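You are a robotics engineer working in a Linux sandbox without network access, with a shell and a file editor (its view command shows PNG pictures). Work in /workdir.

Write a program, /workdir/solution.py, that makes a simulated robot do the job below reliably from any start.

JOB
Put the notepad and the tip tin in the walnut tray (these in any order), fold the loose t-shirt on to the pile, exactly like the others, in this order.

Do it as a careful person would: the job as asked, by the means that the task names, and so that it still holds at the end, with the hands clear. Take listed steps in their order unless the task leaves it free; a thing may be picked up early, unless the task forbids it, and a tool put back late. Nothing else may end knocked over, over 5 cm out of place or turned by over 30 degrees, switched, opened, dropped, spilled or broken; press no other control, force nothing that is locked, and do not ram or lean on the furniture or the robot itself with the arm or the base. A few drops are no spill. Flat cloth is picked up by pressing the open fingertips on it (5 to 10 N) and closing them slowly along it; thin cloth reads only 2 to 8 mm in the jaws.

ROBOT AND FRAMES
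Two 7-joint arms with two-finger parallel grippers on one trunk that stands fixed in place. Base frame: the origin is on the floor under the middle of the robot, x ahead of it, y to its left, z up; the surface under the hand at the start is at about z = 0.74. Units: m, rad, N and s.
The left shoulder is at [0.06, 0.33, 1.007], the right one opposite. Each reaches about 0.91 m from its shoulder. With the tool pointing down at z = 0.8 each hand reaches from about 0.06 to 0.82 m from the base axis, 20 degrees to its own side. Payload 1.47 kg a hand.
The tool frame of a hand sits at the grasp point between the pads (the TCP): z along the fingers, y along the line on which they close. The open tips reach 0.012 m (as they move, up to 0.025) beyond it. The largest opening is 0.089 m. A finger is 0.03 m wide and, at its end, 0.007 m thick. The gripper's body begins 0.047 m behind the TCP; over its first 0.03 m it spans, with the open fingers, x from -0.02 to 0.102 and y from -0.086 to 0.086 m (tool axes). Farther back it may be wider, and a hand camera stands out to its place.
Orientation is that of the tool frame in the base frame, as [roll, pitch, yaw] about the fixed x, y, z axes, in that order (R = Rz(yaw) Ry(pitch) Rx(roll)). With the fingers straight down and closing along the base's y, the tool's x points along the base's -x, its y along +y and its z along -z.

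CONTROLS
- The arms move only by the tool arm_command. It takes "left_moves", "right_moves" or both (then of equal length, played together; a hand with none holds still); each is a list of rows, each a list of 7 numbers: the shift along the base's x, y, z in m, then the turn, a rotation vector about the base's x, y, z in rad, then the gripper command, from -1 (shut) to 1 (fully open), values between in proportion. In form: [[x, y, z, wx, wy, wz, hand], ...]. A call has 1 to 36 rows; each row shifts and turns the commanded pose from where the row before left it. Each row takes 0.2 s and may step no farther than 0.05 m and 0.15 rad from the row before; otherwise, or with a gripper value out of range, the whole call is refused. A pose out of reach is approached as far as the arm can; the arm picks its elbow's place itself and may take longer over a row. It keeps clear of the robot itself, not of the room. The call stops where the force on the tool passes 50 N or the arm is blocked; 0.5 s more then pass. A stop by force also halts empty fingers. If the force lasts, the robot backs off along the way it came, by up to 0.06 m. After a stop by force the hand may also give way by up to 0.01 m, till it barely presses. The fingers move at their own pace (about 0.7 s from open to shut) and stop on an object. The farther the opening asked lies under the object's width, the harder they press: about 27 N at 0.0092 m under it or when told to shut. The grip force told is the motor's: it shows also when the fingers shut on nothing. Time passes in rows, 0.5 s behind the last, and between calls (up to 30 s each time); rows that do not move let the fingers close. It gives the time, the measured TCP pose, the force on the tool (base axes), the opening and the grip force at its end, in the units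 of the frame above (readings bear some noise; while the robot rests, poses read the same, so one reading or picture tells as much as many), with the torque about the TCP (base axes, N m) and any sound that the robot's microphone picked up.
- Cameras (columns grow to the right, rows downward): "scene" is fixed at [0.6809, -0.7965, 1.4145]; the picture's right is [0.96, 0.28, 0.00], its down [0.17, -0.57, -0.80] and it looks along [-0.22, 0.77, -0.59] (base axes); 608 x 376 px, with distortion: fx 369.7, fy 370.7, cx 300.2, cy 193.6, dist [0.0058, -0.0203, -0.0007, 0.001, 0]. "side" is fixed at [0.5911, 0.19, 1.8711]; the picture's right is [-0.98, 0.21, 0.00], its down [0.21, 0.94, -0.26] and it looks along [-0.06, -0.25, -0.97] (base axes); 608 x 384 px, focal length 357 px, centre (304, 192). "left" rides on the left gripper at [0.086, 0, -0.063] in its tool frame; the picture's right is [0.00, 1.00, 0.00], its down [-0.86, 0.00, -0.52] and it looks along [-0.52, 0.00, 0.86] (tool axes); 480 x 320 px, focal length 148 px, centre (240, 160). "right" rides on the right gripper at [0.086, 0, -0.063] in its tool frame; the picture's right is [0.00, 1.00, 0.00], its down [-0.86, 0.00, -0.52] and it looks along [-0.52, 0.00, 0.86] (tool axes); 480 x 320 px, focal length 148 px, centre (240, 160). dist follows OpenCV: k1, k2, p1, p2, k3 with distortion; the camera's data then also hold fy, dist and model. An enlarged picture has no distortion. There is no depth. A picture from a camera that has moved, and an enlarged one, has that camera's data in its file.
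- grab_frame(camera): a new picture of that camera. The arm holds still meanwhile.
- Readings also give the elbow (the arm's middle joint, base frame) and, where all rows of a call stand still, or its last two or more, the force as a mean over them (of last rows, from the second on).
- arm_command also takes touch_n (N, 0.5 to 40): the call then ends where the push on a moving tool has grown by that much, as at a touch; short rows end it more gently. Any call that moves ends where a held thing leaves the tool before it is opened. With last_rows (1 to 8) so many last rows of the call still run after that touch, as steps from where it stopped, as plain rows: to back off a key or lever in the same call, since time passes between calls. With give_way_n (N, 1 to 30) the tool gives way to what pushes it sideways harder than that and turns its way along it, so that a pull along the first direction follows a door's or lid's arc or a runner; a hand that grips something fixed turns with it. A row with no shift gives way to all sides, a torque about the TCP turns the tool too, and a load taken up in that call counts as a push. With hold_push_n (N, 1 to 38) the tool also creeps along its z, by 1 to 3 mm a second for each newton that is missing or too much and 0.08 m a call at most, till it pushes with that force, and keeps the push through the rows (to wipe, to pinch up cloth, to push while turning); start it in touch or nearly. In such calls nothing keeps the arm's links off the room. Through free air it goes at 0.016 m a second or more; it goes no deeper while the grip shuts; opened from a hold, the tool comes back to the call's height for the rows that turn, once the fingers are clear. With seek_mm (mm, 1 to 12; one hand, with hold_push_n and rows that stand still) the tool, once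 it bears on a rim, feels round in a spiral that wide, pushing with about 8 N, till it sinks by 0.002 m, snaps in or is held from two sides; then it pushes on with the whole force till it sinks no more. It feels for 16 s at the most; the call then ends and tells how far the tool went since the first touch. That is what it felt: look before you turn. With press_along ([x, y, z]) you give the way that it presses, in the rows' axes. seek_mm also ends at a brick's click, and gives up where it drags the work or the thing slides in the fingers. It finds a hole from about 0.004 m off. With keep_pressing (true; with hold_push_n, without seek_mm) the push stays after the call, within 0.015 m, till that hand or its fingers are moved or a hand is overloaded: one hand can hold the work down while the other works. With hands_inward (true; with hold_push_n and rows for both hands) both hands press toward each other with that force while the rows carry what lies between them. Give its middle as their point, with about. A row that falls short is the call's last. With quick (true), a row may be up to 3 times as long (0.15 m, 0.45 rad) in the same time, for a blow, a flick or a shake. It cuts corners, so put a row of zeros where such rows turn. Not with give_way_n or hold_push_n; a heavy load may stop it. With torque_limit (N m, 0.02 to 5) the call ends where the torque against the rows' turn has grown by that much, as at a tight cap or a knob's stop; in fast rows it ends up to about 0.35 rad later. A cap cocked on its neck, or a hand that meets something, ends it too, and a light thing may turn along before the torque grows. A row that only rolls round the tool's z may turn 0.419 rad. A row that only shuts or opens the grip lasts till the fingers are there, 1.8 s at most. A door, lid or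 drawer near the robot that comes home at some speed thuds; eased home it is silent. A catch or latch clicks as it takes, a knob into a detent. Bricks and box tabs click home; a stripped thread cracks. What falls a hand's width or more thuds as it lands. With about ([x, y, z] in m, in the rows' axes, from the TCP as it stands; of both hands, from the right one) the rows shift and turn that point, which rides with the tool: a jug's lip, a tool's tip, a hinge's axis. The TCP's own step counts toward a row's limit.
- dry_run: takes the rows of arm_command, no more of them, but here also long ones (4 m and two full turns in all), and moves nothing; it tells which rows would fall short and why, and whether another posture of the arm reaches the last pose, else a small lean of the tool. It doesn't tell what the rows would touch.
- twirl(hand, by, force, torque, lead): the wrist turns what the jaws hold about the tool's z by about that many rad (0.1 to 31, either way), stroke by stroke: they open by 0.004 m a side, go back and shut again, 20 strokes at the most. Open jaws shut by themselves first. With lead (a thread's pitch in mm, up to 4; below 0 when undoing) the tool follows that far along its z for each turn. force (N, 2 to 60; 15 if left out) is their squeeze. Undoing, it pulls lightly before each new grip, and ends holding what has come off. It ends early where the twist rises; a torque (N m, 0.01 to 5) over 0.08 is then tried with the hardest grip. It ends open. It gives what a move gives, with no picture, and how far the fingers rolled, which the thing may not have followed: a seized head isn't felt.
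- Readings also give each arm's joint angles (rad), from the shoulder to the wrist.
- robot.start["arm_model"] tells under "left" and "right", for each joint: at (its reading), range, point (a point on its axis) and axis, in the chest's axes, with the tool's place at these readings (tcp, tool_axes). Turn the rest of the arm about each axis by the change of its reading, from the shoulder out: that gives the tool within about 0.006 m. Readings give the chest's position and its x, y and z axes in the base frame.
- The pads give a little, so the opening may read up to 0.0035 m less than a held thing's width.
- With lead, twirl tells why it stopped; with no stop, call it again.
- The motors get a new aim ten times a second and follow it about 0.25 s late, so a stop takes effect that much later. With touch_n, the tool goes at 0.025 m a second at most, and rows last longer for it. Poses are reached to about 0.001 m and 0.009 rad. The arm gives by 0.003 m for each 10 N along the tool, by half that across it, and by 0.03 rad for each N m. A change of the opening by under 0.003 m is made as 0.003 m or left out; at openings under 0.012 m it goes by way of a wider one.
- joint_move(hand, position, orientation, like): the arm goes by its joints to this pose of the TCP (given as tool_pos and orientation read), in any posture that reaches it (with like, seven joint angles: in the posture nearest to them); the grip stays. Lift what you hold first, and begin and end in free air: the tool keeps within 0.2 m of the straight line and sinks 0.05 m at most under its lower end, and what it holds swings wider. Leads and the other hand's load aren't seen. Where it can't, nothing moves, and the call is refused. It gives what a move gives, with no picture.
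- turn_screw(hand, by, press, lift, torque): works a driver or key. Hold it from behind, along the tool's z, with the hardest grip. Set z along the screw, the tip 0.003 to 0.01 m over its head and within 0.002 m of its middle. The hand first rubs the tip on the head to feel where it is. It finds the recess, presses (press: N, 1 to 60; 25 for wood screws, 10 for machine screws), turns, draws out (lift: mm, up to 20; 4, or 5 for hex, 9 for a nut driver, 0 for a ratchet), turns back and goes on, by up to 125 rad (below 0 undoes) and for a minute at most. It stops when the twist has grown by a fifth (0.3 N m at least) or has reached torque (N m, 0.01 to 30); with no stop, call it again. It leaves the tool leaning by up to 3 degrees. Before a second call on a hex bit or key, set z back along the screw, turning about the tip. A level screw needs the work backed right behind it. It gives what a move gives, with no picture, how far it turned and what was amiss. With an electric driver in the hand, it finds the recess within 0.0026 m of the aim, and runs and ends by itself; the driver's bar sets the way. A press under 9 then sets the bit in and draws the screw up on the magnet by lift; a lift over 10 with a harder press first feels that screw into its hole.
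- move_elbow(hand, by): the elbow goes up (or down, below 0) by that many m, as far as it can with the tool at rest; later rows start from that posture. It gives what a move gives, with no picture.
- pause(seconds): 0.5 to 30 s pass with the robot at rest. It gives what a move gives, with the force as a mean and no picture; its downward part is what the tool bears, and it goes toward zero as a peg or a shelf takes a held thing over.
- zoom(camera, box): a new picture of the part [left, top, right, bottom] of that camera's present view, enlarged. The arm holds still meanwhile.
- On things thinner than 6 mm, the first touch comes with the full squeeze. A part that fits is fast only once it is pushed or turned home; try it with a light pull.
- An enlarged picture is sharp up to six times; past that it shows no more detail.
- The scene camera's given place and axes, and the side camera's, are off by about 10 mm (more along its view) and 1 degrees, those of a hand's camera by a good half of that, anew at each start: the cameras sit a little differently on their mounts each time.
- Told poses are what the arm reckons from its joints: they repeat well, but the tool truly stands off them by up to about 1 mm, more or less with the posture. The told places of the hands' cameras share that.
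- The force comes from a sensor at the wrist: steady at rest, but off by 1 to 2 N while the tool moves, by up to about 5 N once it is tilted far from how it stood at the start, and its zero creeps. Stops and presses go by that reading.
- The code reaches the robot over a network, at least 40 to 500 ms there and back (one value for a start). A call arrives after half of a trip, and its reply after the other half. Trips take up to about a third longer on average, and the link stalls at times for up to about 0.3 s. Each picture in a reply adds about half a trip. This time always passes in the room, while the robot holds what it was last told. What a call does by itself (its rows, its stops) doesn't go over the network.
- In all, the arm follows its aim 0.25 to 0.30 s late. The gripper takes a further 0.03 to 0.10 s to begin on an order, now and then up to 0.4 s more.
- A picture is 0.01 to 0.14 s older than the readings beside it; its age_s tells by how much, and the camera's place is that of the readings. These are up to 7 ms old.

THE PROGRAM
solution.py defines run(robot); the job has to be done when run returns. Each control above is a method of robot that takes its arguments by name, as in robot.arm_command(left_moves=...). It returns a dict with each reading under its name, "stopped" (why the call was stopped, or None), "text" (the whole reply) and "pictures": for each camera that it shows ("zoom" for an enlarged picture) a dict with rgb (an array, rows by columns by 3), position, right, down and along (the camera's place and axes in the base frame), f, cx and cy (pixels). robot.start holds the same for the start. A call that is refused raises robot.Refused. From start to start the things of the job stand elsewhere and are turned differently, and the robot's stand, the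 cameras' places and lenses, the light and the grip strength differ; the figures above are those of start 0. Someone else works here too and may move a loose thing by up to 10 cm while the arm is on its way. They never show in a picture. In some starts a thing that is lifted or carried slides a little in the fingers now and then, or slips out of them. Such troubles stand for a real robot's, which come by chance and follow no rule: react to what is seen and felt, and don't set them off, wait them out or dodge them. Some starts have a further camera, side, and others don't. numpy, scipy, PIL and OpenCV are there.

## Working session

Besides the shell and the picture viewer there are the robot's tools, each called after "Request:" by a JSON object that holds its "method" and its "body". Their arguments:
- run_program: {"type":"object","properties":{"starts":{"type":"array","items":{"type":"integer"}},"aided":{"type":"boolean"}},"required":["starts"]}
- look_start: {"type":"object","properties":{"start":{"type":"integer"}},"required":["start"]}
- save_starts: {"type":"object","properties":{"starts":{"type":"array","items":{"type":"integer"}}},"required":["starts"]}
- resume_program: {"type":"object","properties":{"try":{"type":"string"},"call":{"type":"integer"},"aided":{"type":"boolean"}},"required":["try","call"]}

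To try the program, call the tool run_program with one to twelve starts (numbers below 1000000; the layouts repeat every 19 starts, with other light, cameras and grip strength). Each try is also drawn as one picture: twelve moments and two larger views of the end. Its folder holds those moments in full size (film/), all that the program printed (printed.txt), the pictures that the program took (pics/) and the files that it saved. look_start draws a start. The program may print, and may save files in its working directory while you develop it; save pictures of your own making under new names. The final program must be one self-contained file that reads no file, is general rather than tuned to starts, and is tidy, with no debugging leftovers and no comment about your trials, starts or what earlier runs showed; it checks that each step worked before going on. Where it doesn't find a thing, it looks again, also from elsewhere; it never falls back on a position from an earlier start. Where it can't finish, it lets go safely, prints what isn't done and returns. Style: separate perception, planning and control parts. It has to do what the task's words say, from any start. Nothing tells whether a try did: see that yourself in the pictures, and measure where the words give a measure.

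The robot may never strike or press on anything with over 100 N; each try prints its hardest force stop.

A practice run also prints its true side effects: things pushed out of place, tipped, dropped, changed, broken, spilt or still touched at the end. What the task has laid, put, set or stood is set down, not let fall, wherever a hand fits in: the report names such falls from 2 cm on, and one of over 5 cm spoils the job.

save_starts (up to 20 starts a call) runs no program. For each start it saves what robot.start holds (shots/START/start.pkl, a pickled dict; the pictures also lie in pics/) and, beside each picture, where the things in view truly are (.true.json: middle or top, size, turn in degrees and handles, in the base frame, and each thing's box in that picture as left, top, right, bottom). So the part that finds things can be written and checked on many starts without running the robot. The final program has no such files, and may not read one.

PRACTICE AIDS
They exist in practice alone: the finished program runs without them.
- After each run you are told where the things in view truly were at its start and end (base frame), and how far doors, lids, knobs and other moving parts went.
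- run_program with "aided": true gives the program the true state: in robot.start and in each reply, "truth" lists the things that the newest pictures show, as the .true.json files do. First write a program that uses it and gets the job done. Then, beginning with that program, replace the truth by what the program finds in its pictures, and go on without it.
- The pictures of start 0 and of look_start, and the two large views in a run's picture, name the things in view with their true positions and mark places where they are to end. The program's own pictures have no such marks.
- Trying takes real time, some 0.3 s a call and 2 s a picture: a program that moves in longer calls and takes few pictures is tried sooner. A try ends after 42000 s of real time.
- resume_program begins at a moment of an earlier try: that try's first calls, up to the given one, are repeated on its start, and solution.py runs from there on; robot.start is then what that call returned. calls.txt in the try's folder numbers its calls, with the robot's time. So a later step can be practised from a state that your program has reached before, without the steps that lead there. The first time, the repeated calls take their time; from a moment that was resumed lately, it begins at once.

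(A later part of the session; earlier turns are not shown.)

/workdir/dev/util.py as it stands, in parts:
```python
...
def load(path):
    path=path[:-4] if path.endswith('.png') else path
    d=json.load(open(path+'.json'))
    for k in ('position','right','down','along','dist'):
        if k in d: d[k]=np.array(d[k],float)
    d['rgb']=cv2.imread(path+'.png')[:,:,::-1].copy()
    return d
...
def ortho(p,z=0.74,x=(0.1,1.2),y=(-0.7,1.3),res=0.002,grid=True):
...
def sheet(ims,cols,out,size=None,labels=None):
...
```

Request:
{"method": "run_program", "body": {"starts": [0,1,7,9,4,11,5,13], "aided": true}}

```text
start 0: the program ran to its end; ended at 98 s after 39 calls; force stops 0; side effects: none; picture: runs/006_start0/film.png
truly, at the start (base frame, m): notepad middle [0.392, -0.128, 0.787], turned -78.0 degrees; walnut tray top [0.76, -0.24, 0.744], turned -90.0 degrees; tip tin middle [0.499, -0.213, 0.797], turned -92.0 degrees; staff t-shirt middle [0.502, 0.355, 0.784], its own corners (two of the hem, then the upper outer ends) [[0.535, 0.293, 0.741], [0.464, 0.491, 0.748], [0.542, 0.425, 0.741], [0.545, 0.385, 0.741]], the middle of its top edge [0.548, 0.444, 0.741], 14% lying open; folded red t-shirt middle [0.45, -0.175, 0.769], turned -91.0 degrees; folded red t-shirt middle [0.456, -0.185, 0.749], turned -94.0 degrees
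truly, at the end (base frame, m): notepad middle [0.392, -0.128, 0.787], turned -78.0 degrees; walnut tray top [0.76, -0.24, 0.744], turned -90.0 degrees; tip tin middle [0.499, -0.213, 0.797], turned -92.0 degrees; staff t-shirt middle [0.652, 0.338, 0.75], its own corners (two of the hem, then the upper outer ends) [[0.606, 0.507, 0.746], [0.523, 0.698, 0.742], [0.377, 0.262, 0.741], [0.834, 0.149, 0.761]], the middle of its top edge [0.625, 0.201, 0.766], 60% lying open; folded red t-shirt middle [0.45, -0.175, 0.769], turned -91.0 degrees; folded red t-shirt middle [0.456, -0.185, 0.749], turned -94.0 degrees

start 1: the program ran to its end; ended at 106 s after 39 calls; force stops 0; side effects: none; picture: runs/006_start1/film.png
truly, at the start (base frame, m): notepad middle [0.454, -0.257, 0.787], turned -81.0 degrees; walnut tray top [0.81, -0.39, 0.744], turned -90.0 degrees; tip tin middle [0.556, -0.347, 0.797], turned -95.0 degrees; staff t-shirt middle [0.551, 0.187, 0.784], its own corners (two of the hem, then the upper outer ends) [[0.576, 0.122, 0.741], [0.532, 0.328, 0.748], [0.601, 0.251, 0.741], [0.598, 0.212, 0.741]], the middle of its top edge [0.609, 0.269, 0.741], 14% lying open; folded red t-shirt middle [0.509, -0.306, 0.769], turned -94.0 degrees; folded red t-shirt middle [0.514, -0.32, 0.749], turned -97.0 degrees
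truly, at the end (base frame, m): notepad middle [0.454, -0.257, 0.787], turned -81.0 degrees; walnut tray top [0.81, -0.39, 0.744], turned -90.0 degrees; tip tin middle [0.556, -0.347, 0.797], turned -95.0 degrees; staff t-shirt middle [0.798, 0.277, 0.76], its own corners (two of the hem, then the upper outer ends) [[0.869, 0.33, 0.807], [0.487, 0.438, 0.745], [0.867, 0.281, 0.801], [0.849, 0.053, 0.773]], the middle of its top edge [0.761, 0.211, 0.746], 27% lying open; folded red t-shirt middle [0.509, -0.306, 0.769], turned -94.0 degrees; folded red t-shirt middle [0.514, -0.32, 0.749], turned -97.0 degrees

start 7: the program ran to its end; ended at 107 s after 39 calls; force stops 0; side effects: none; picture: runs/006_start7/film.png
truly, at the start (base frame, m): notepad middle [0.454, -0.162, 0.787], turned -74.0 degrees; walnut tray top [0.81, -0.29, 0.744], turned -90.0 degrees; tip tin middle [0.566, -0.238, 0.797], turned -88.0 degrees; staff t-shirt middle [0.454, 0.269, 0.784], its own corners (two of the hem, then the upper outer ends) [[0.465, 0.201, 0.741], [0.464, 0.41, 0.748], [0.516, 0.322, 0.741], [0.505, 0.284, 0.741]], the middle of its top edge [0.527, 0.338, 0.741], 14% lying open; folded red t-shirt middle [0.515, -0.204, 0.769], turned -87.0 degrees; folded red t-shirt middle [0.52, -0.209, 0.749], turned -89.0 degrees
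truly, at the end (base frame, m): notepad middle [0.454, -0.162, 0.787], turned -74.0 degrees; walnut tray top [0.81, -0.29, 0.744], turned -90.0 degrees; tip tin middle [0.566, -0.238, 0.797], turned -88.0 degrees; staff t-shirt middle [0.692, 0.323, 0.749], its own corners (two of the hem, then the upper outer ends) [[0.865, 0.634, 0.751], [0.622, 0.614, 0.742], [0.391, 0.221, 0.741], [0.704, 0.134, 0.778]], the middle of its top edge [0.719, 0.06, 0.748], 65% lying open; folded red t-shirt middle [0.515, -0.204, 0.769], turned -87.0 degrees; folded red t-shirt middle [0.52, -0.209, 0.749], turned -89.0 degrees

start 9: the program ran to its end; ended at 87 s after 39 calls; force stops 0; side effects: none; picture: runs/006_start9/film.png
truly, at the start (base frame, m): notepad middle [0.387, -0.168, 0.787], turned -75.0 degrees; walnut tray top [0.76, -0.24, 0.744], turned -90.0 degrees; tip tin middle [0.498, -0.246, 0.797], turned -89.0 degrees; staff t-shirt middle [0.471, 0.375, 0.784], its own corners (two of the hem, then the upper outer ends) [[0.462, 0.306, 0.741], [0.52, 0.507, 0.748], [0.545, 0.408, 0.741], [0.524, 0.374, 0.741]], the middle of its top edge [0.561, 0.42, 0.741], 14% lying open; folded red t-shirt middle [0.448, -0.211, 0.769], turned -88.0 degrees; folded red t-shirt middle [0.453, -0.217, 0.749], turned -90.0 degrees
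truly, at the end (base frame, m): notepad middle [0.387, -0.168, 0.787], turned -75.0 degrees; walnut tray top [0.76, -0.24, 0.744], turned -90.0 degrees; tip tin middle [0.498, -0.246, 0.797], turned -89.0 degrees; staff t-shirt middle [0.682, 0.307, 0.748], its own corners (two of the hem, then the upper outer ends) [[0.854, 0.639, 0.747], [0.51, 0.643, 0.746], [0.37, 0.184, 0.741], [0.852, 0.112, 0.77]], the middle of its top edge [0.716, 0.082, 0.742], 70% lying open; folded red t-shirt middle [0.448, -0.211, 0.769], turned -88.0 degrees; folded red t-shirt middle [0.453, -0.217, 0.749], turned -90.0 degrees

start 4: the program ran to its end; ended at 107 s after 39 calls; force stops 0; side effects: none; picture: runs/006_start4/film.png
truly, at the start (base frame, m): notepad middle [0.443, -0.253, 0.787], turned -73.0 degrees; walnut tray top [0.81, -0.29, 0.744], turned -90.0 degrees; tip tin middle [0.556, -0.327, 0.797], turned -87.0 degrees; staff t-shirt middle [0.512, 0.356, 0.784], its own corners (two of the hem, then the upper outer ends) [[0.523, 0.287, 0.741], [0.521, 0.497, 0.748], [0.574, 0.409, 0.741], [0.563, 0.371, 0.741]], the middle of its top edge [0.585, 0.425, 0.741], 14% lying open; folded red t-shirt middle [0.505, -0.294, 0.769], turned -86.0 degrees; folded red t-shirt middle [0.51, -0.298, 0.749], turned -89.0 degrees
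truly, at the end (base frame, m): notepad middle [0.443, -0.253, 0.787], turned -73.0 degrees; walnut tray top [0.81, -0.29, 0.744], turned -90.0 degrees; tip tin middle [0.556, -0.327, 0.797], turned -87.0 degrees; staff t-shirt middle [0.69, 0.276, 0.748], its own corners (two of the hem, then the upper outer ends) [[0.848, 0.53, 0.752], [0.622, 0.538, 0.742], [0.347, 0.231, 0.741], [0.858, 0.031, 0.762]], the middle of its top edge [0.624, -0.01, 0.742], 72% lying open; folded red t-shirt middle [0.505, -0.294, 0.769], turned -86.0 degrees; folded red t-shirt middle [0.51, -0.298, 0.749], turned -89.0 degrees

start 11: the program ran to its end; ended at 123 s after 39 calls; force stops 0; side effects: none; picture: runs/006_start11/film.png
truly, at the start (base frame, m): notepad middle [0.396, -0.236, 0.787], turned -71.0 degrees; walnut tray top [0.76, -0.34, 0.744], turned -90.0 degrees; tip tin middle [0.513, -0.306, 0.797], turned -85.0 degrees; staff t-shirt middle [0.5, 0.273, 0.784], its own corners (two of the hem, then the upper outer ends) [[0.494, 0.204, 0.741], [0.545, 0.407, 0.748], [0.573, 0.309, 0.741], [0.553, 0.275, 0.741]], the middle of its top edge [0.588, 0.322, 0.741], 14% lying open; folded red t-shirt middle [0.46, -0.275, 0.769], turned -84.0 degrees; folded red t-shirt middle [0.464, -0.276, 0.749], turned -86.0 degrees
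truly, at the end (base frame, m): notepad middle [0.396, -0.236, 0.787], turned -71.0 degrees; walnut tray top [0.76, -0.34, 0.744], turned -90.0 degrees; tip tin middle [0.513, -0.306, 0.797], turned -85.0 degrees; staff t-shirt middle [0.744, 0.19, 0.759], its own corners (two of the hem, then the upper outer ends) [[0.826, 0.368, 0.757], [0.495, 0.433, 0.773], [0.694, 0.238, 0.745], [0.873, 0.014, 0.769]], the middle of its top edge [0.873, 0.034, 0.776], 33% lying open; folded red t-shirt middle [0.46, -0.275, 0.769], turned -84.0 degrees; folded red t-shirt middle [0.464, -0.276, 0.749], turned -86.0 degrees

start 5: the program ran to its end; ended at 102 s after 39 calls; force stops 0; side effects: none; picture: runs/006_start5/film.png
truly, at the start (base frame, m): notepad middle [0.337, -0.218, 0.787], turned -77.0 degrees; walnut tray top [0.71, -0.29, 0.744], turned -90.0 degrees; tip tin middle [0.447, -0.299, 0.797], turned -91.0 degrees; staff t-shirt middle [0.451, 0.334, 0.784], its own corners (two of the hem, then the upper outer ends) [[0.434, 0.267, 0.741], [0.514, 0.461, 0.748], [0.528, 0.36, 0.741], [0.503, 0.329, 0.741]], the middle of its top edge [0.545, 0.37, 0.741], 14% lying open; folded red t-shirt middle [0.397, -0.263, 0.769], turned -89.0 degrees; folded red t-shirt middle [0.403, -0.271, 0.749], turned -92.0 degrees
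truly, at the end (base frame, m): notepad middle [0.337, -0.218, 0.787], turned -77.0 degrees; walnut tray top [0.71, -0.29, 0.744], turned -90.0 degrees; tip tin middle [0.447, -0.299, 0.797], turned -91.0 degrees; staff t-shirt middle [0.644, 0.283, 0.748], its own corners (two of the hem, then the upper outer ends) [[0.8, 0.552, 0.75], [0.562, 0.611, 0.749], [0.292, 0.219, 0.741], [0.813, 0.061, 0.751]], the middle of its top edge [0.591, 0.015, 0.758], 70% lying open; folded red t-shirt middle [0.397, -0.263, 0.769], turned -89.0 degrees; folded red t-shirt middle [0.403, -0.271, 0.749], turned -92.0 degrees

start 13: the program ran to its end; ended at 101 s after 39 calls; force stops 0; side effects: none; picture: runs/006_start13/film.png
truly, at the start (base frame, m): notepad middle [0.347, -0.257, 0.787], turned -73.0 degrees; walnut tray top [0.71, -0.29, 0.744], turned -90.0 degrees; tip tin middle [0.461, -0.332, 0.797], turned -87.0 degrees; staff t-shirt middle [0.472, 0.293, 0.784], its own corners (two of the hem, then the upper outer ends) [[0.453, 0.226, 0.741], [0.539, 0.418, 0.748], [0.55, 0.316, 0.741], [0.524, 0.285, 0.741]], the middle of its top edge [0.567, 0.326, 0.741], 13% lying open; folded red t-shirt middle [0.409, -0.299, 0.769], turned -86.0 degrees; folded red t-shirt middle [0.414, -0.303, 0.749], turned -89.0 degrees
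truly, at the end (base frame, m): notepad middle [0.347, -0.257, 0.787], turned -73.0 degrees; walnut tray top [0.71, -0.29, 0.744], turned -90.0 degrees; tip tin middle [0.461, -0.332, 0.797], turned -87.0 degrees; staff t-shirt middle [0.627, 0.206, 0.748], its own corners (two of the hem, then the upper outer ends) [[0.792, 0.52, 0.746], [0.44, 0.532, 0.742], [0.318, 0.087, 0.741], [0.803, 0.02, 0.764]], the middle of its top edge [0.642, -0.057, 0.744], 73% lying open; folded red t-shirt middle [0.409, -0.299, 0.769], turned -86.0 degrees; folded red t-shirt middle [0.414, -0.303, 0.749], turned -89.0 degrees
```

```bash
cd /workdir; for s in 0 1 7 9 4 11 5 13; do echo $s $(grep -E "^L" runs/006_start$s/log.txt | cut -c1-7) $(grep pinch runs/006_start$s/log.txt | grep -o 'w0.00[0-9]*') $(tail -2 runs/006_start$s/log.txt | head -1| cut -c1-18); done;  python3 -c "
import sys; sys.path.insert(0,'dev')
from util import *
f=[cv2.imread(f'runs/006_start{s}/t{k}.png') for g in ((0,1,7,9),(4,11,5,13)) for k in (2,3,4) for s in g]
f=[i[80:540,150:720] if i is not None else np.zeros((460,570,3),np.uint8) for i in f]
sheet(f,4,'tmp/a.png',(350,282))
"
```

```text
0 L 0.766 L 0.540 L 0.492 w0.0041 w0.0035 w0.0064 w0.0035 w0.0035 w0.0032 w0.0067 [2109s t=97.7] mov
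1 L 0.755 L 0.536 L 0.323 w0.0084 w0.0030 w0.0076 w0.0027 w0.0034 w0.0080 w0.0042 [2425s t=105.8] mo
7 L 0.773 L 0.540 L 0.517 w0.0035 w0.0032 w0.0045 w0.0029 w0.0032 w0.0035 w0.0032 [2057s t=106.0] mo
9 L 0.761 L 0.531 L 0.508 w0.0041 w0.0037 w0.0048 w0.0037 w0.0037 w0.0031 w0.0048 [1461s t=86.5] mov
4 L 0.773 L 0.526 L 0.496 w0.0040 w0.0032 w0.0044 w0.0032 w0.0036 w0.0061 w0.0061 [2066s t=106.7] mo
11 L 0.758 L 0.569 L 0.310 w0.0045 w0.0033 w0.0072 w0.0033 w0.0060 w0.0036 w0.0048 [2580s t=121.8] mo
5 L 0.759 L 0.538 L 0.476 w0.0039 w0.0035 w0.0051 w0.0035 w0.0039 w0.0047 w0.0059 [1990s t=101.9] mo
13 L 0.776 L 0.533 L 0.500 w0.0039 w0.0032 w0.0048 w0.0032 w0.0039 w0.0044 w0.0055 [1950s t=100.7] mo
```

View /workdir/tmp/a.png

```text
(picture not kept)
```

```bash
cd /workdir; cat -n runs/006_start7/calls.txt | sed -n '24,31p' | cut -c8-; grep -n truth runs/006_start7/log.txt | cut -c1-220; ls runs/006_start7/pics | grep png | tr '\n' ' '; python3 -c "
import sys; sys.path.insert(0,'dev')
from util import *
z=sorted(glob.glob('runs/006_start7/pics/*zoom.png'))
a=ortho(load(z[0]),0.744,(0.25,0.95),(-0.1,0.75),0.001)
cv2.imwrite('tmp/a.png',a)
"
```

```text
24 65.7 s arm_command
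25 68.1 s arm_command
26 69.7 s arm_command
27 72.5 s arm_command
28 73.0 s zoom
29 75.4 s arm_command
30 77.6 s arm_command
31 86.6 s arm_command
8:   truth {'own_corners': [[0.523, 0.344, 0.789], [0.495, 0.678, 0.969], [0.484, 0.326, 0.754], [0.556, 0.108, 0.744]], 'neck': [0.377, 0.225, 0.747], 'lies_open': 0.26, 'top_z': 0.972}
20:   truth {'own_corners': [[0.458, 0.403, 0.746], [0.738, 0.748, 0.795], [0.327, 0.499, 0.741], [0.787, 0.03, 0.766]], 'neck': [0.47, 0.153, 0.742], 'lies_open': 0.6, 'top_z': 0.795}
27:   truth {'own_corners': [[0.474, 0.605, 0.917], [0.451, 0.611, 1.375], [0.401, 0.147, 1.244], [0.477, 0.089, 0.822]], 'neck': [0.396, 0.014, 1.167], 'lies_open': 0.1, 'top_z': 1.376}
32:   truth {'own_corners': [[0.403, 0.628, 0.742], [0.822, 0.631, 0.756], [0.705, 0.167, 0.761], [0.473, 0.092, 0.741]], 'neck': [0.67, 0.008, 0.742], 'lies_open': 0.8, 'top_z': 0.777}
39:   truth {'own_corners': [[0.446, 0.618, 1.456], [0.49, 0.626, 1.099], [0.5, 0.179, 0.938], [0.398, 0.106, 1.305]], 'neck': [0.391, 0.06, 1.264], 'lies_open': 0.14, 'top_z': 1.489}
45:   truth {'own_corners': [[0.865, 0.634, 0.751], [0.622, 0.614, 0.742], [0.391, 0.221, 0.741], [0.704, 0.134, 0.778]], 'neck': [0.719, 0.06, 0.748], 'lies_open': 0.65, 'top_z': 0.791}
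000_left.png 000_right.png 000_scene.png 000_side.png 010_right.png 023_right.png 031_scene.png 037_zoom.png 046_scene.png 053_zoom.png 
```

View /workdir/tmp/a.png

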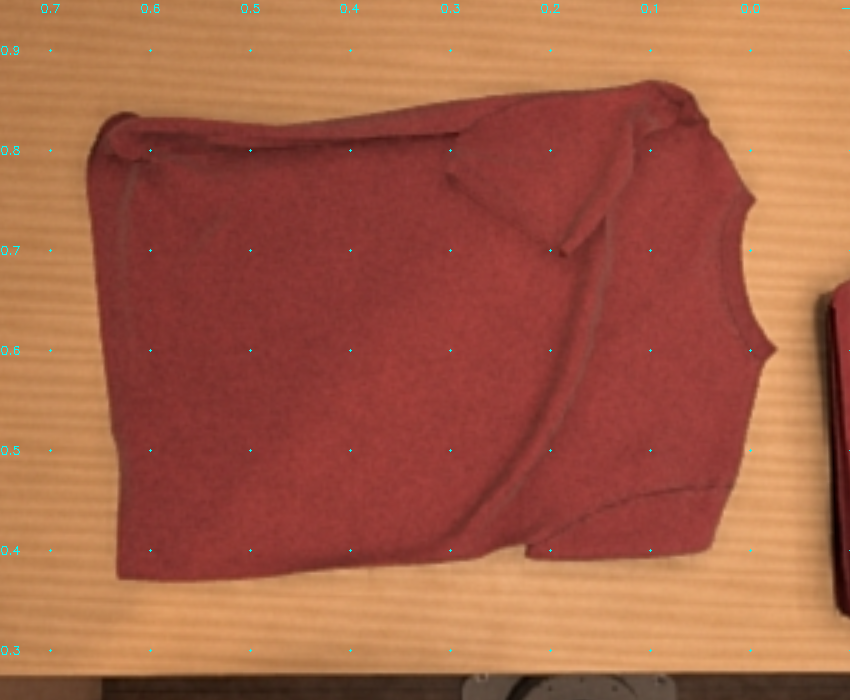

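```bash
cd /workdir; ls; ls dev runs; cat dev/lib0.py
```

```text
dev
pics
runs
shots
solution.py
start0
tmp
dev:
e1.py
e2.py
e3.py
e4.py
lib0.py
mk.sh
util.py

runs:
002_start0
003_start0
003_start1
003_start7
003_start9
004_start0
004_start1
004_start11
004_start4
004_start7
004_start9
005_start0
005_start1
005_start11
005_start4
005_start7
005_start9
006_start0
006_start1
006_start11
006_start13
006_start4
006_start5
006_start7
006_start9
import time, json
import cv2
import numpy as np
from scipy.spatial.transform import Rotation as Rot

HANDS = ('left', 'right')
UP = np.array([0.0, 0.0, 1.0])
DOWN = np.diag([1.0, -1.0, -1.0])
ZT = 0.74
T0 = time.time()
LOG = open('log.txt', 'w')
def log(*a, **k): print(*a, file=LOG, flush=True)

def unit(v):
    v = np.asarray(v, float)
    return v / max(np.linalg.norm(v), 1e-9)

def aim(yaw=0.0, lean=0.0, towards=None):
    towards = yaw if towards is None else towards
    axis = np.array([np.sin(towards), -np.cos(towards), 0.0])
    return (Rot.from_rotvec(axis * lean) * Rot.from_euler('z', yaw)).as_matrix() @ DOWN

class Chain:
    def __init__(self, model, chest):
        self.at = np.array(model['at']); self.range = np.array(model['range'])
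        self.point = np.array(model['point']) + chest
        self.axis = np.array([unit(a) for a in model['axis']])
        self.tcp = np.array(model['tcp']) + chest
        self.axes = Rot.from_matrix(np.array(model['tool_axes']).T).as_matrix()
        self.shoulder = self.point[0]
    def forward(self, q):
        R, t = np.eye(3), np.zeros(3)
        pts, axs = [], []
        turns = Rot.from_rotvec(self.axis * (q - self.at)[:, None]).as_matrix()
        for p, a, T in zip(self.point, self.axis, turns):
            pts.append(R @ p + t); axs.append(R @ a)
            t = t + R @ (p - T @ p); R = R @ T
        return R @ self.tcp + t, R @ self.axes, np.array(pts), np.array(axs)
    def solve(self, pos, R, q=None):
        s = self.axis[0][2]
        d = pos - R[:, 2] * 0.247 - self.shoulder
        rest = np.array([s * np.arctan2(d[1], d[0]), 0.0, 0, 1.3, 0, 1.0, 0])
        q = rest.copy() if q is None else np.array(q, float)
        for i in range(80):
            p, Rq, pts, axs = self.forward(q)
            e = np.r_[pos - p, 0.3 * Rot.from_matrix(R @ Rq.T).as_rotvec()]
            J = np.vstack([np.cross(axs, p - pts).T, 0.3 * axs.T])
            Jp = J.T @ np.linalg.inv(J @ J.T + 1e-3 * np.eye(6))
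            pull = (rest - q) * np.array([.3, 0, .3, 0, .05, 0, 0]) * (i < 55)
            dq = Jp @ e + pull - Jp @ (J @ pull)
            q = np.clip(q + dq * min(1, 0.3 / max(abs(dq).max(), 1e-9)), self.range[:, 0] + .02, self.range[:, 1] - .02)
        return q, np.linalg.norm(e)

class Bot:
    def __init__(self, robot):
        self.robot = robot
        self.now = dict(robot.start)
        chest = np.array([0, 0, 1.007])
        self.chain = {h: Chain(MODEL[h], chest) for h in HANDS}
        self.grip = {h: (1.0 if self.now[h + '_width'] > 0.085 else -1.0 if self.now[h + '_gripper_force'] > 5 else self.now[h + '_width'] / 0.089 * 2 - 1) for h in HANDS}
    def note(self, r, tag=''):
        self.now.update(r)
        odd = [l for l in r['text'].split('\n') if 'reach' in l or 'short' in l or 'stop' in l or 'sound' in l or 'left the' in l]
        log(f"[{time.time()-T0:.0f}s t={r.get('t')}] {tag}", r['stopped'] or '', *odd,
              *[f"| {h[0]} {np.round(self.pos(h),3).tolist()} w{self.now[h+'_width']:.4f} f{self.now[h+'_ft_force']}" for h in HANDS], flush=True)
        return r
    def pos(self, h): return np.array(self.now[h + '_tool_pos'])
    def rot(self, h): return Rot.from_euler('xyz', self.now[h + '_orientation']).as_matrix()
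    def q(self, h): return np.array(self.now[h + '_joint angles'])
    def rows(self, paths, step, turn):
        cur = {h: [self.pos(h), self.rot(h), self.grip[h]] for h in paths}
        rows = {h: [] for h in paths}
        for k in range(max(len(p) for p in paths.values())):
            legs = {}
            for h, path in paths.items():
                w = list(path[min(k, len(path) - 1)]) + [None, None]
                w = [c if v is None else v for c, v in zip(cur[h], w)]
                legs[h] = (np.array(w[0]) - cur[h][0], Rot.from_matrix(w[1] @ cur[h][1].T).as_rotvec(), w[2])
                cur[h] = [np.array(w[0], float), w[1], w[2]]
            n = max(1, *[int(np.ceil(max(np.linalg.norm(d) / step, np.linalg.norm(a) / turn))) for d, a, _ in legs.values()])
            for h, (d, a, g) in legs.items():
                rows[h] += [[*map(float, d / n), *map(float, a / n), float(g)]] * n
        return rows
    def move(self, paths, step=0.049, turn=0.148, tag='move', rest=0, **kw):
        rows = self.rows(paths, step, turn)
        if step > 0.05: kw['quick'] = True
        for h in rows: rows[h] += [[0, 0, 0, 0, 0, 0, rows[h][-1][6]]] * rest
        n = len(next(iter(rows.values())))
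        for i in range(0, n, 36):
            r = self.note(self.robot.arm_command(**{h + '_moves': v[i:i + 36] for h, v in rows.items()}, **kw), tag)
            for h in rows: self.grip[h] = rows[h][i:i + 36][-1][6]
            if r['stopped']: break
        return r
    def swing(self, h, pos, R):
        q, e = self.chain[h].solve(np.array(pos), R)
        r = self.note(self.robot.joint_move(hand=h, position=list(map(float, pos)), orientation=Rot.from_matrix(R).as_euler('xyz').tolist(), like=q.tolist()), 'swing')
        return r
    def look(self, cam, box=None):
        r = self.robot.grab_frame(camera=cam) if box is None else self.robot.zoom(camera=cam, box=box)
        self.now['truth'] = r.get('truth')
        return r['pictures'][cam if box is None else 'zoom']
    def shirt(self):
        for t in self.now.get('truth') or []:
            if t['name'] == 'staff t-shirt':
                log('   truth', {k: t[k] for k in ('own_corners', 'neck', 'lies_open', 'top_z')}); return t
def opening(w): return w / 0.089 * 2 - 1
MODEL={'left': {'at': [0.68155, -0.29147, -0.25883, 2.15182, -0.07697, 1.27322, -2.68606], 'range': [[-3.05433, 3.05433], [-2.02458, 2.05949], [-3.05433, 3.05433], [-0.05236, 3.15905], [-3.05433, 3.05433], [-1.65806, 3.10669], [-3.05433, 3.05433]], 'point': [[0.06, 0.33, 0.0], [0.06, 0.33, 0.0], [-0.0054, 0.383, 0.2806], [0.0408, 0.3629, 0.2952], [0.3578, 0.2141, 0.2686], [0.3578, 0.2141, 0.2686], [0.426, 0.1807, 0.1715]], 'axis': [[0.0, 0.0, -1.0], [0.63, 0.7766, 0.0], [0.2231, -0.181, -0.9578], [0.4186, 0.9052, -0.0736], [-0.8584, 0.4208, 0.2935], [0.4402, 0.8979, 0.0], [0.0003, -0.0001, 1.0]], 'slides': [False, False, False, False, False, False, False], 'tcp': [0.426, 0.1807, 0.0217], 'tool_axes': [[-1.0, 0.0002, 0.0003], [0.0002, 1.0, 0.0001],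 [-0.0003, 0.0001, -1.0]]}, 'right': {'at': [1.00636, -0.4112, -0.34296, 2.00922, -0.13474, 1.52158, -2.44521], 'range': [[-3.05433, 3.05433], [-2.02458, 2.05949], [-3.05433, 3.05433], [-0.05236, 3.15905], [-3.05433, 3.05433], [-1.65806, 3.10669], [-3.05433, 3.05433]], 'point': [[0.06, -0.33, 0.0], [0.06, -0.33, 0.0], [-0.0026, -0.4289, 0.2686], [0.0365, -0.4001, 0.2883], [0.3085, -0.1862, 0.3485], [0.3085, -0.1862, 0.3485], [0.3668, -0.1374, 0.2516]], 'axis': [[0.0, 0.0, 1.0], [-0.8449, 0.5349, 0.0], [-0.2138, -0.3377, 0.9166], [-0.6308, 0.7642, 0.1344], [0.7662, 0.6408, -0.0483], [-0.6416, 0.7671, 0.0002], [0.0005, 0.0007, -1.0]], 'slides': [False, False, False, False, False, False, False], 'tcp': [0.3669, -0.1373, 0.1018], 'tool_axes': [[-1.0, -0.0001, -0.0005], [-0.0001, 1.0, 0.0007], [0.0005, 0.0007, -1.0]]}}

def which(robot, table):
    c = [t for t in robot.start['truth'] if t['name'] == 'staff t-shirt'][0]['centre']
    return min(table, key=lambda s: np.linalg.norm(np.array(HEAPS[s]) - c[:2]))
HEAPS={0: [0.502, 0.355], 1: [0.551, 0.187], 2: [0.54, 0.253], 3: [0.605, 0.286], 4: [0.512, 0.356], 5: [0.451, 0.334], 6: [0.59, 0.159], 7: [0.454, 0.269], 8: [0.601, 0.444], 9: [0.471, 0.375], 10: [0.455, 0.106], 11: [0.5, 0.273], 12: [0.399, 0.314], 13: [0.472, 0.293], 14: [0.511, 0.594], 15: [0.473, 0.314], 16: [0.407, 0.252], 17: [0.401, 0.6], 18: [0.556, 0.291]}

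RES = 0.002
XS = np.arange(1.2, 0.1, -RES); YS = np.arange(1.25, -0.65, -RES)
GX, GY = np.meshgrid(XS, YS, indexing='ij')
def project(p, P):
    q = np.asarray(P, float) - p['position']
    x, y, z = q @ p['right'], q @ p['down'], q @ p['along']
    z = np.where(z > 1e-3, z, 1e-9)
    return np.stack([p['cx'] + p['f'] * x / z, p['cy'] + p['f'] * y / z], -1)
def top_view(p, z=ZT):
    uv = np.clip(project(p, np.stack([GX, GY, np.full_like(GX, z)], -1)), -10, 5000).astype(np.float32) - 0.5
    return cv2.remap(p['rgb'], uv[..., 0], uv[..., 1], cv2.INTER_LINEAR)
def redness(rgb):
    im = cv2.GaussianBlur(rgb.astype(np.float32), (0, 0), 1.0) + 6
    r, g, b = im[..., 0], im[..., 1], im[..., 2]
    return (r - g) / (r + g) - (g - b) / (g + b)
def cloth(top, ymin=-9):
    m = ((redness(top) > 0.13) & (GY > ymin)).astype(np.uint8)
    m = cv2.morphologyEx(m, cv2.MORPH_OPEN, np.ones((3, 3)))
    n, lab, st, _ = cv2.connectedComponentsWithStats(m)
    return lab == 1 + np.argmax(st[1:, 4])
def save(name, rgb): cv2.imwrite(name + '.png', np.ascontiguousarray(rgb[:, :, ::-1]))
def reach_lean(h, p, margin=0.02):
    s = np.array([0.06, 0.33 if h == 'left' else -0.33, 1.007])
    d = np.array(p) - s; r = np.hypot(*d[:2]); az = np.arctan2(d[1], d[0])
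    best = None
    for t in np.arange(0, 2.3, 0.05):
        w = np.hypot(r - 0.247 * np.sin(t) - 0.076 * np.cos(t), d[2] + 0.247 * np.cos(t) - 0.076 * np.sin(t))
        if w < 0.649 - margin: return az, t
        if best is None or w < best[0]: best = (w, t)
    log('unreachable', h, p, best)
    return az, best[1]
def pose(h, p, yaw=0.0, margin=0.03):
    az, t = reach_lean(h, p, margin)
    return (np.array(p, float), aim(yaw, t, az))
def pinch(b, ws, F=7, n=5):
    b.note(b.robot.arm_command(**{h + '_moves': [[0, 0, 0, 0, 0, 0, opening(w)]] + [[0, 0, 0, 0, 0, 0, float(g)] for g in np.linspace(opening(w), -1, n + 1)[1:]] for h, w in ws.items()}, hold_push_n=F), 'pinch')
    for h in ws: b.grip[h] = -1
from scipy import ndimage
def cpose(h, p, margin=0.03, yaw=None):
    az, t = reach_lean(h, p, margin)
    return (np.array(p, float), aim(np.clip(az, -0.9, 0.9) if yaw is None else yaw, t, az))
def first(b, robot):
    T = {t['name']: t for t in robot.start['truth']}
    sh = T['staff t-shirt']
    c = np.array(sh['centre']); k = np.array(sh['own_corners'][1])
    yp = T['notepad']['centre'][1] + 0.11
    x0 = T['walnut tray'].get('top', T['walnut tray'].get('centre'))[0] - 0.53
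    d = unit((k - c)[:2]); a = np.arctan2(d[1], d[0])
    p = k[:2] - d * 0.02
    b.swing('right', [x0 + 0.15, yp - 0.05, 1.1], aim(0.5, 0.35))
    b.swing('left', [*p, 0.9], aim(a))
    b.move({'left': [([*p, 0.88], None, opening(0.05)), ([*p, 0.769],)]})
    pinch(b, {'left': 0.05})
    x = x0 + 0.2
    yt = yp + 0.14
    b.move({'left': [([*p, 0.85],), cpose('left', [x, yt + 0.1, 1.3]), cpose('left', [x, yt + 0.05, 1.62]), cpose('left', [x, yt, 1.55])]}, step=0.08, turn=0.25)
    b.move({'left': [cpose('left', [x, yt + 0.58, 0.98])]})
    top = top_view(b.look('right'), 0.75); b.shirt()
    m = cloth(top, yp + 0.03); save('t1', top)
    inner = ndimage.distance_transform_edt(m) * RES > 0.018
    i = np.argmin(np.where(inner, GY, 9)); p = np.array([GX.flat[i], GY.flat[i]]); log('tip', p)
    az, t = reach_lean('right', [*p, 0.765])
    R = aim(az if t > 0.2 else np.pi / 2, t, az)
    b.move({'right': [([*p, 0.84], R, opening(0.06))]}, step=0.12, turn=0.4)
    b.move({'right': [([*p, 0.769],)]})
    pinch(b, {'right': 0.06})
    return x0, yp
def stretch(b, more):
    l, r = b.pos('left'), b.pos('right'); d = unit(l - r)
    b.move({'left': [(l + d * more / 2,)], 'right': [(r - d * more / 2,)]}, touch_n=2.5, step=0.005, tag='stretch')
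    L = np.linalg.norm(b.pos('left') - b.pos('right')); log('L', L)
    return L
def release(b, hands, w=0.06):
    b.move({h: [(None, None, opening(w))] for h in hands}, tag='open')
    b.move({h: [(b.pos(h) - b.rot(h)[:, 2] * 0.05 + [0, 0, 0.05],)] for h in hands}, tag='back')
def overview(b, x0, y, name):
    b.move({'right': [([0.4, -0.3, 1.15], aim(0.3, 0.3), 1)], 'left': [([x0 + 0.1, y, 1.28], aim(0, 0.5), 1)]}, step=0.14, turn=0.4)
    save(name, top_view(b.look('left', [80, 0, 400, 213]), 0.745)); return b.shirt()
def grab(b, pts, w=0.05, yaws={}, F=7, zc=0.769):
    Rs = {}
    for h, p in pts.items():
        az, t = reach_lean(h, [*p, 0.765], 0.015)
        Rs[h] = aim(az if t > 0.15 or h not in yaws else yaws[h], t, az)
    b.move({h: [([*p, 0.86], Rs[h], opening(w))] for h, p in pts.items()}, step=0.12, turn=0.4)
    b.move({h: [([*p, zc],)] for h, p in pts.items()})
    pinch(b, {h: w for h in pts}, F)
```

```bash
cd /workdir; cat dev/e4.py; cat dev/util.py; cat dev/mk.sh; cat runs/006_start7/calls.txt | head -60
```

```text
def run(robot):
    b = Bot(robot)
    V = {0: 0.049, 1: 0.049, 7: 0.08, 9: 0.08, 4: 0.035, 11: 0.049, 5: 0.049, 13: 0.08, 16: 0.035, 10: 0.049}
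    s = which(robot, V); step = V[s]; log(s, V[s]); turn = 0.3 if step > 0.05 else 0.148
    x0, yp = first(b, robot)
    yr = yp + 0.03
    xa, xb = x0 + 0.07, x0 + 0.44
    b.move({'right': [(b.pos('right') + [0, 0, 0.06],), cpose('right', [xa, yr, 1.25])], 'left': [(None,), cpose('left', [xa, yr + 0.71, 1.25])]}, step=0.07, turn=0.25)
    L = stretch(b, 0.14) - 0.015
    b.move({'right': [cpose('right', [xa, yr, 1.17]), cpose('right', [xb, yr, 0.80])], 'left': [cpose('left', [xa, yr + L, 1.17]), cpose('left', [xb, yr + L, 0.80])]}, step=step, turn=turn)
    release(b, ['right'])
    b.move({'right': [([x0 + 0.1, yr + 0.15, 1.2], aim(0.5, 0.5), 1)]}, step=0.14, turn=0.4)
    save('t2', top_view(b.look('right'), 0.745)); t = b.shirt()
    n, S = np.array(t['neck'][:2]), np.array(t['own_corners'][2][:2])
    e = unit(S - n); o = np.array([e[1], -e[0]])
    p = n + e * 0.205 + o * -0.0
    grab(b, {'right': p})
    xa, xb = x0 + 0.05, min(x0 + 0.55, 0.8)
    yr = yp + 0.14
    b.move({'right': [(b.pos('right') + [0, 0, 0.06],), cpose('right', [xa + 0.1, yr, 1.38])], 'left': [(b.pos('left') + [0, 0, 0.06],), cpose('left', [xa + 0.1, yr + 0.48, 1.38])]}, step=0.07, turn=0.25)
    L = stretch(b, 0.14) - 0.01
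    b.look('scene'); b.shirt()
    b.move({'right': [cpose('right', [xa, yr, 1.31]), cpose('right', [xb, yr, 0.80])], 'left': [cpose('left', [xa, yr + L, 1.31]), cpose('left', [xb, yr + L, 0.80])]}, step=step, turn=turn)
    release(b, HANDS)
    t = overview(b, x0, yr + 0.26, 't3')
    H, S = np.array(t['own_corners'][0][:2]), np.array(t['own_corners'][3][:2])
    c = np.array(t['centre'][:2])
    pl, pr = H + unit(c - H) * 0.03, S + unit(c - S) * 0.025
    pl[0] = max(pl[0], x0 + 0.02); pr[0] = max(pr[0], x0 + 0.02)
    grab(b, {'left': pl, 'right': pr})
    yr = yp + 0.17
    D = np.linalg.norm(pl - pr) - 0.04
    b.move({'right': [(b.pos('right') + [0, 0, 0.06],), cpose('right', [xa + 0.1, yr, 1.48])], 'left': [(b.pos('left') + [0, 0, 0.06],), cpose('left', [xa + 0.1, yr + D, 1.48])]}, step=0.07, turn=0.25)
    L = stretch(b, 0.14) - 0.01
    b.look('scene'); b.shirt()
    xa = x0 - 0.02; xb = min(x0 + 0.62, 0.84)
    b.move({'right': [cpose('right', [xa, yr, 1.42]), cpose('right', [xb, yr, 0.80])], 'left': [cpose('left', [xa, yr + L, 1.42]), cpose('left', [xb, yr + L, 0.80])]}, step=step, turn=turn)
    release(b, HANDS)
    t = overview(b, x0, yr + 0.22, 't4')
import json, cv2, numpy as np, glob, os
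def load(path):
    path=path[:-4] if path.endswith('.png') else path
    d=json.load(open(path+'.json'))
    for k in ('position','right','down','along','dist'):
        if k in d: d[k]=np.array(d[k],float)
    d['rgb']=cv2.imread(path+'.png')[:,:,::-1].copy()
    return d
def proj(p,P):
    q=np.asarray(P,float)-p['position']
    x,y,z=q@p['right'],q@p['down'],q@p['along']
    z=np.where(z>1e-3,z,np.nan)
    x,y=x/z,y/z
    if 'dist' in p:
        k1,k2,p1,p2,k3=p['dist']; r2=x*x+y*y; g=1+k1*r2+k2*r2**2+k3*r2**3
        x,y=x*g+2*p1*x*y+p2*(r2+2*x*x), y*g+p1*(r2+2*y*y)+2*p2*x*y
        x=np.where(r2<1.5,x,np.nan)
    return np.stack([p['cx']+p['f']*x,p['cy']+p.get('fy',p['f'])*y],-1)
def ortho(p,z=0.74,x=(0.1,1.2),y=(-0.7,1.3),res=0.002,grid=True):
    X,Y=np.meshgrid(np.arange(x[1],x[0],-res),np.arange(y[1],y[0],-res),indexing='ij')
    uv=np.nan_to_num(proj(p,np.stack([X,Y,np.full_like(X,z)],-1)),nan=-10).astype(np.float32)-0.5
    im=cv2.remap(p['rgb'][:,:,::-1],uv[...,0],uv[...,1],cv2.INTER_LINEAR)
    if grid:
        for a in np.arange(np.ceil(x[0]*10),x[1]*10+.01)/10:
            r=int(round((x[1]-a)/res)); cv2.putText(im,f'{a:.1f}',(0,r+4),0,0.4,(255,255,0),1)
            for b in np.arange(np.ceil(y[0]*10),y[1]*10+.01)/10:
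                c=int(round((y[1]-b)/res)); cv2.circle(im,(c,r),1,(255,255,0),-1)
        for b in np.arange(np.ceil(y[0]*10),y[1]*10+.01)/10:
            cv2.putText(im,f'{b:.1f}',(int((y[1]-b)/res)-10,12),0,0.4,(255,255,0),1)
    return im
def sheet(ims,cols,out,size=None,labels=None):
    ims=[cv2.imread(i) if isinstance(i,str) else i for i in ims]
    size=size or (ims[0].shape[1],ims[0].shape[0])
    res=[]
    for k,i in enumerate(ims):
        s=min(size[0]/i.shape[1],size[1]/i.shape[0])
        j=cv2.resize(i,(int(i.shape[1]*s),int(i.shape[0]*s)),interpolation=cv2.INTER_AREA)
        c=np.zeros((size[1],size[0],3),np.uint8); c[:j.shape[0],:j.shape[1]]=j
        if labels: cv2.putText(c,str(labels[k]),(3,size[1]-6),0,0.5,(0,255,0),1)
        res.append(c)
    while len(res)%cols: res.append(np.zeros_like(res[0]))
    cv2.imwrite(out,np.vstack([np.hstack(res[i:i+cols]) for i in range(0,len(res),cols)]))
#!/bin/bash
cat /workdir/dev/lib0.py "$@" > /workdir/solution.py
1 3.8 s joint_move
2 9.3 s joint_move
3 11.2 s arm_command
4 15.4 s arm_command
5 19.8 s arm_command
6 25.0 s arm_command
7 25.5 s grab_frame
8 27.7 s arm_command
9 29.3 s arm_command
10 33.5 s arm_command
11 36.3 s arm_command
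12 39.0 s arm_command
13 41.8 s arm_command
14 43.4 s arm_command
15 45.2 s arm_command
16 47.2 s arm_command
17 47.7 s grab_frame
18 49.9 s arm_command
19 51.3 s arm_command
20 55.1 s arm_command
21 58.9 s arm_command
22 61.5 s arm_command
23 62.0 s grab_frame
24 65.7 s arm_command
25 68.1 s arm_command
26 69.7 s arm_command
27 72.5 s arm_command
28 73.0 s zoom
29 75.4 s arm_command
30 77.6 s arm_command
31 86.6 s arm_command
32 90.7 s arm_command
33 93.4 s arm_command
34 93.8 s grab_frame
35 98.6 s arm_command
36 100.5 s arm_command
37 103.0 s arm_command
38 106.0 s arm_command
39 106.4 s zoom
```

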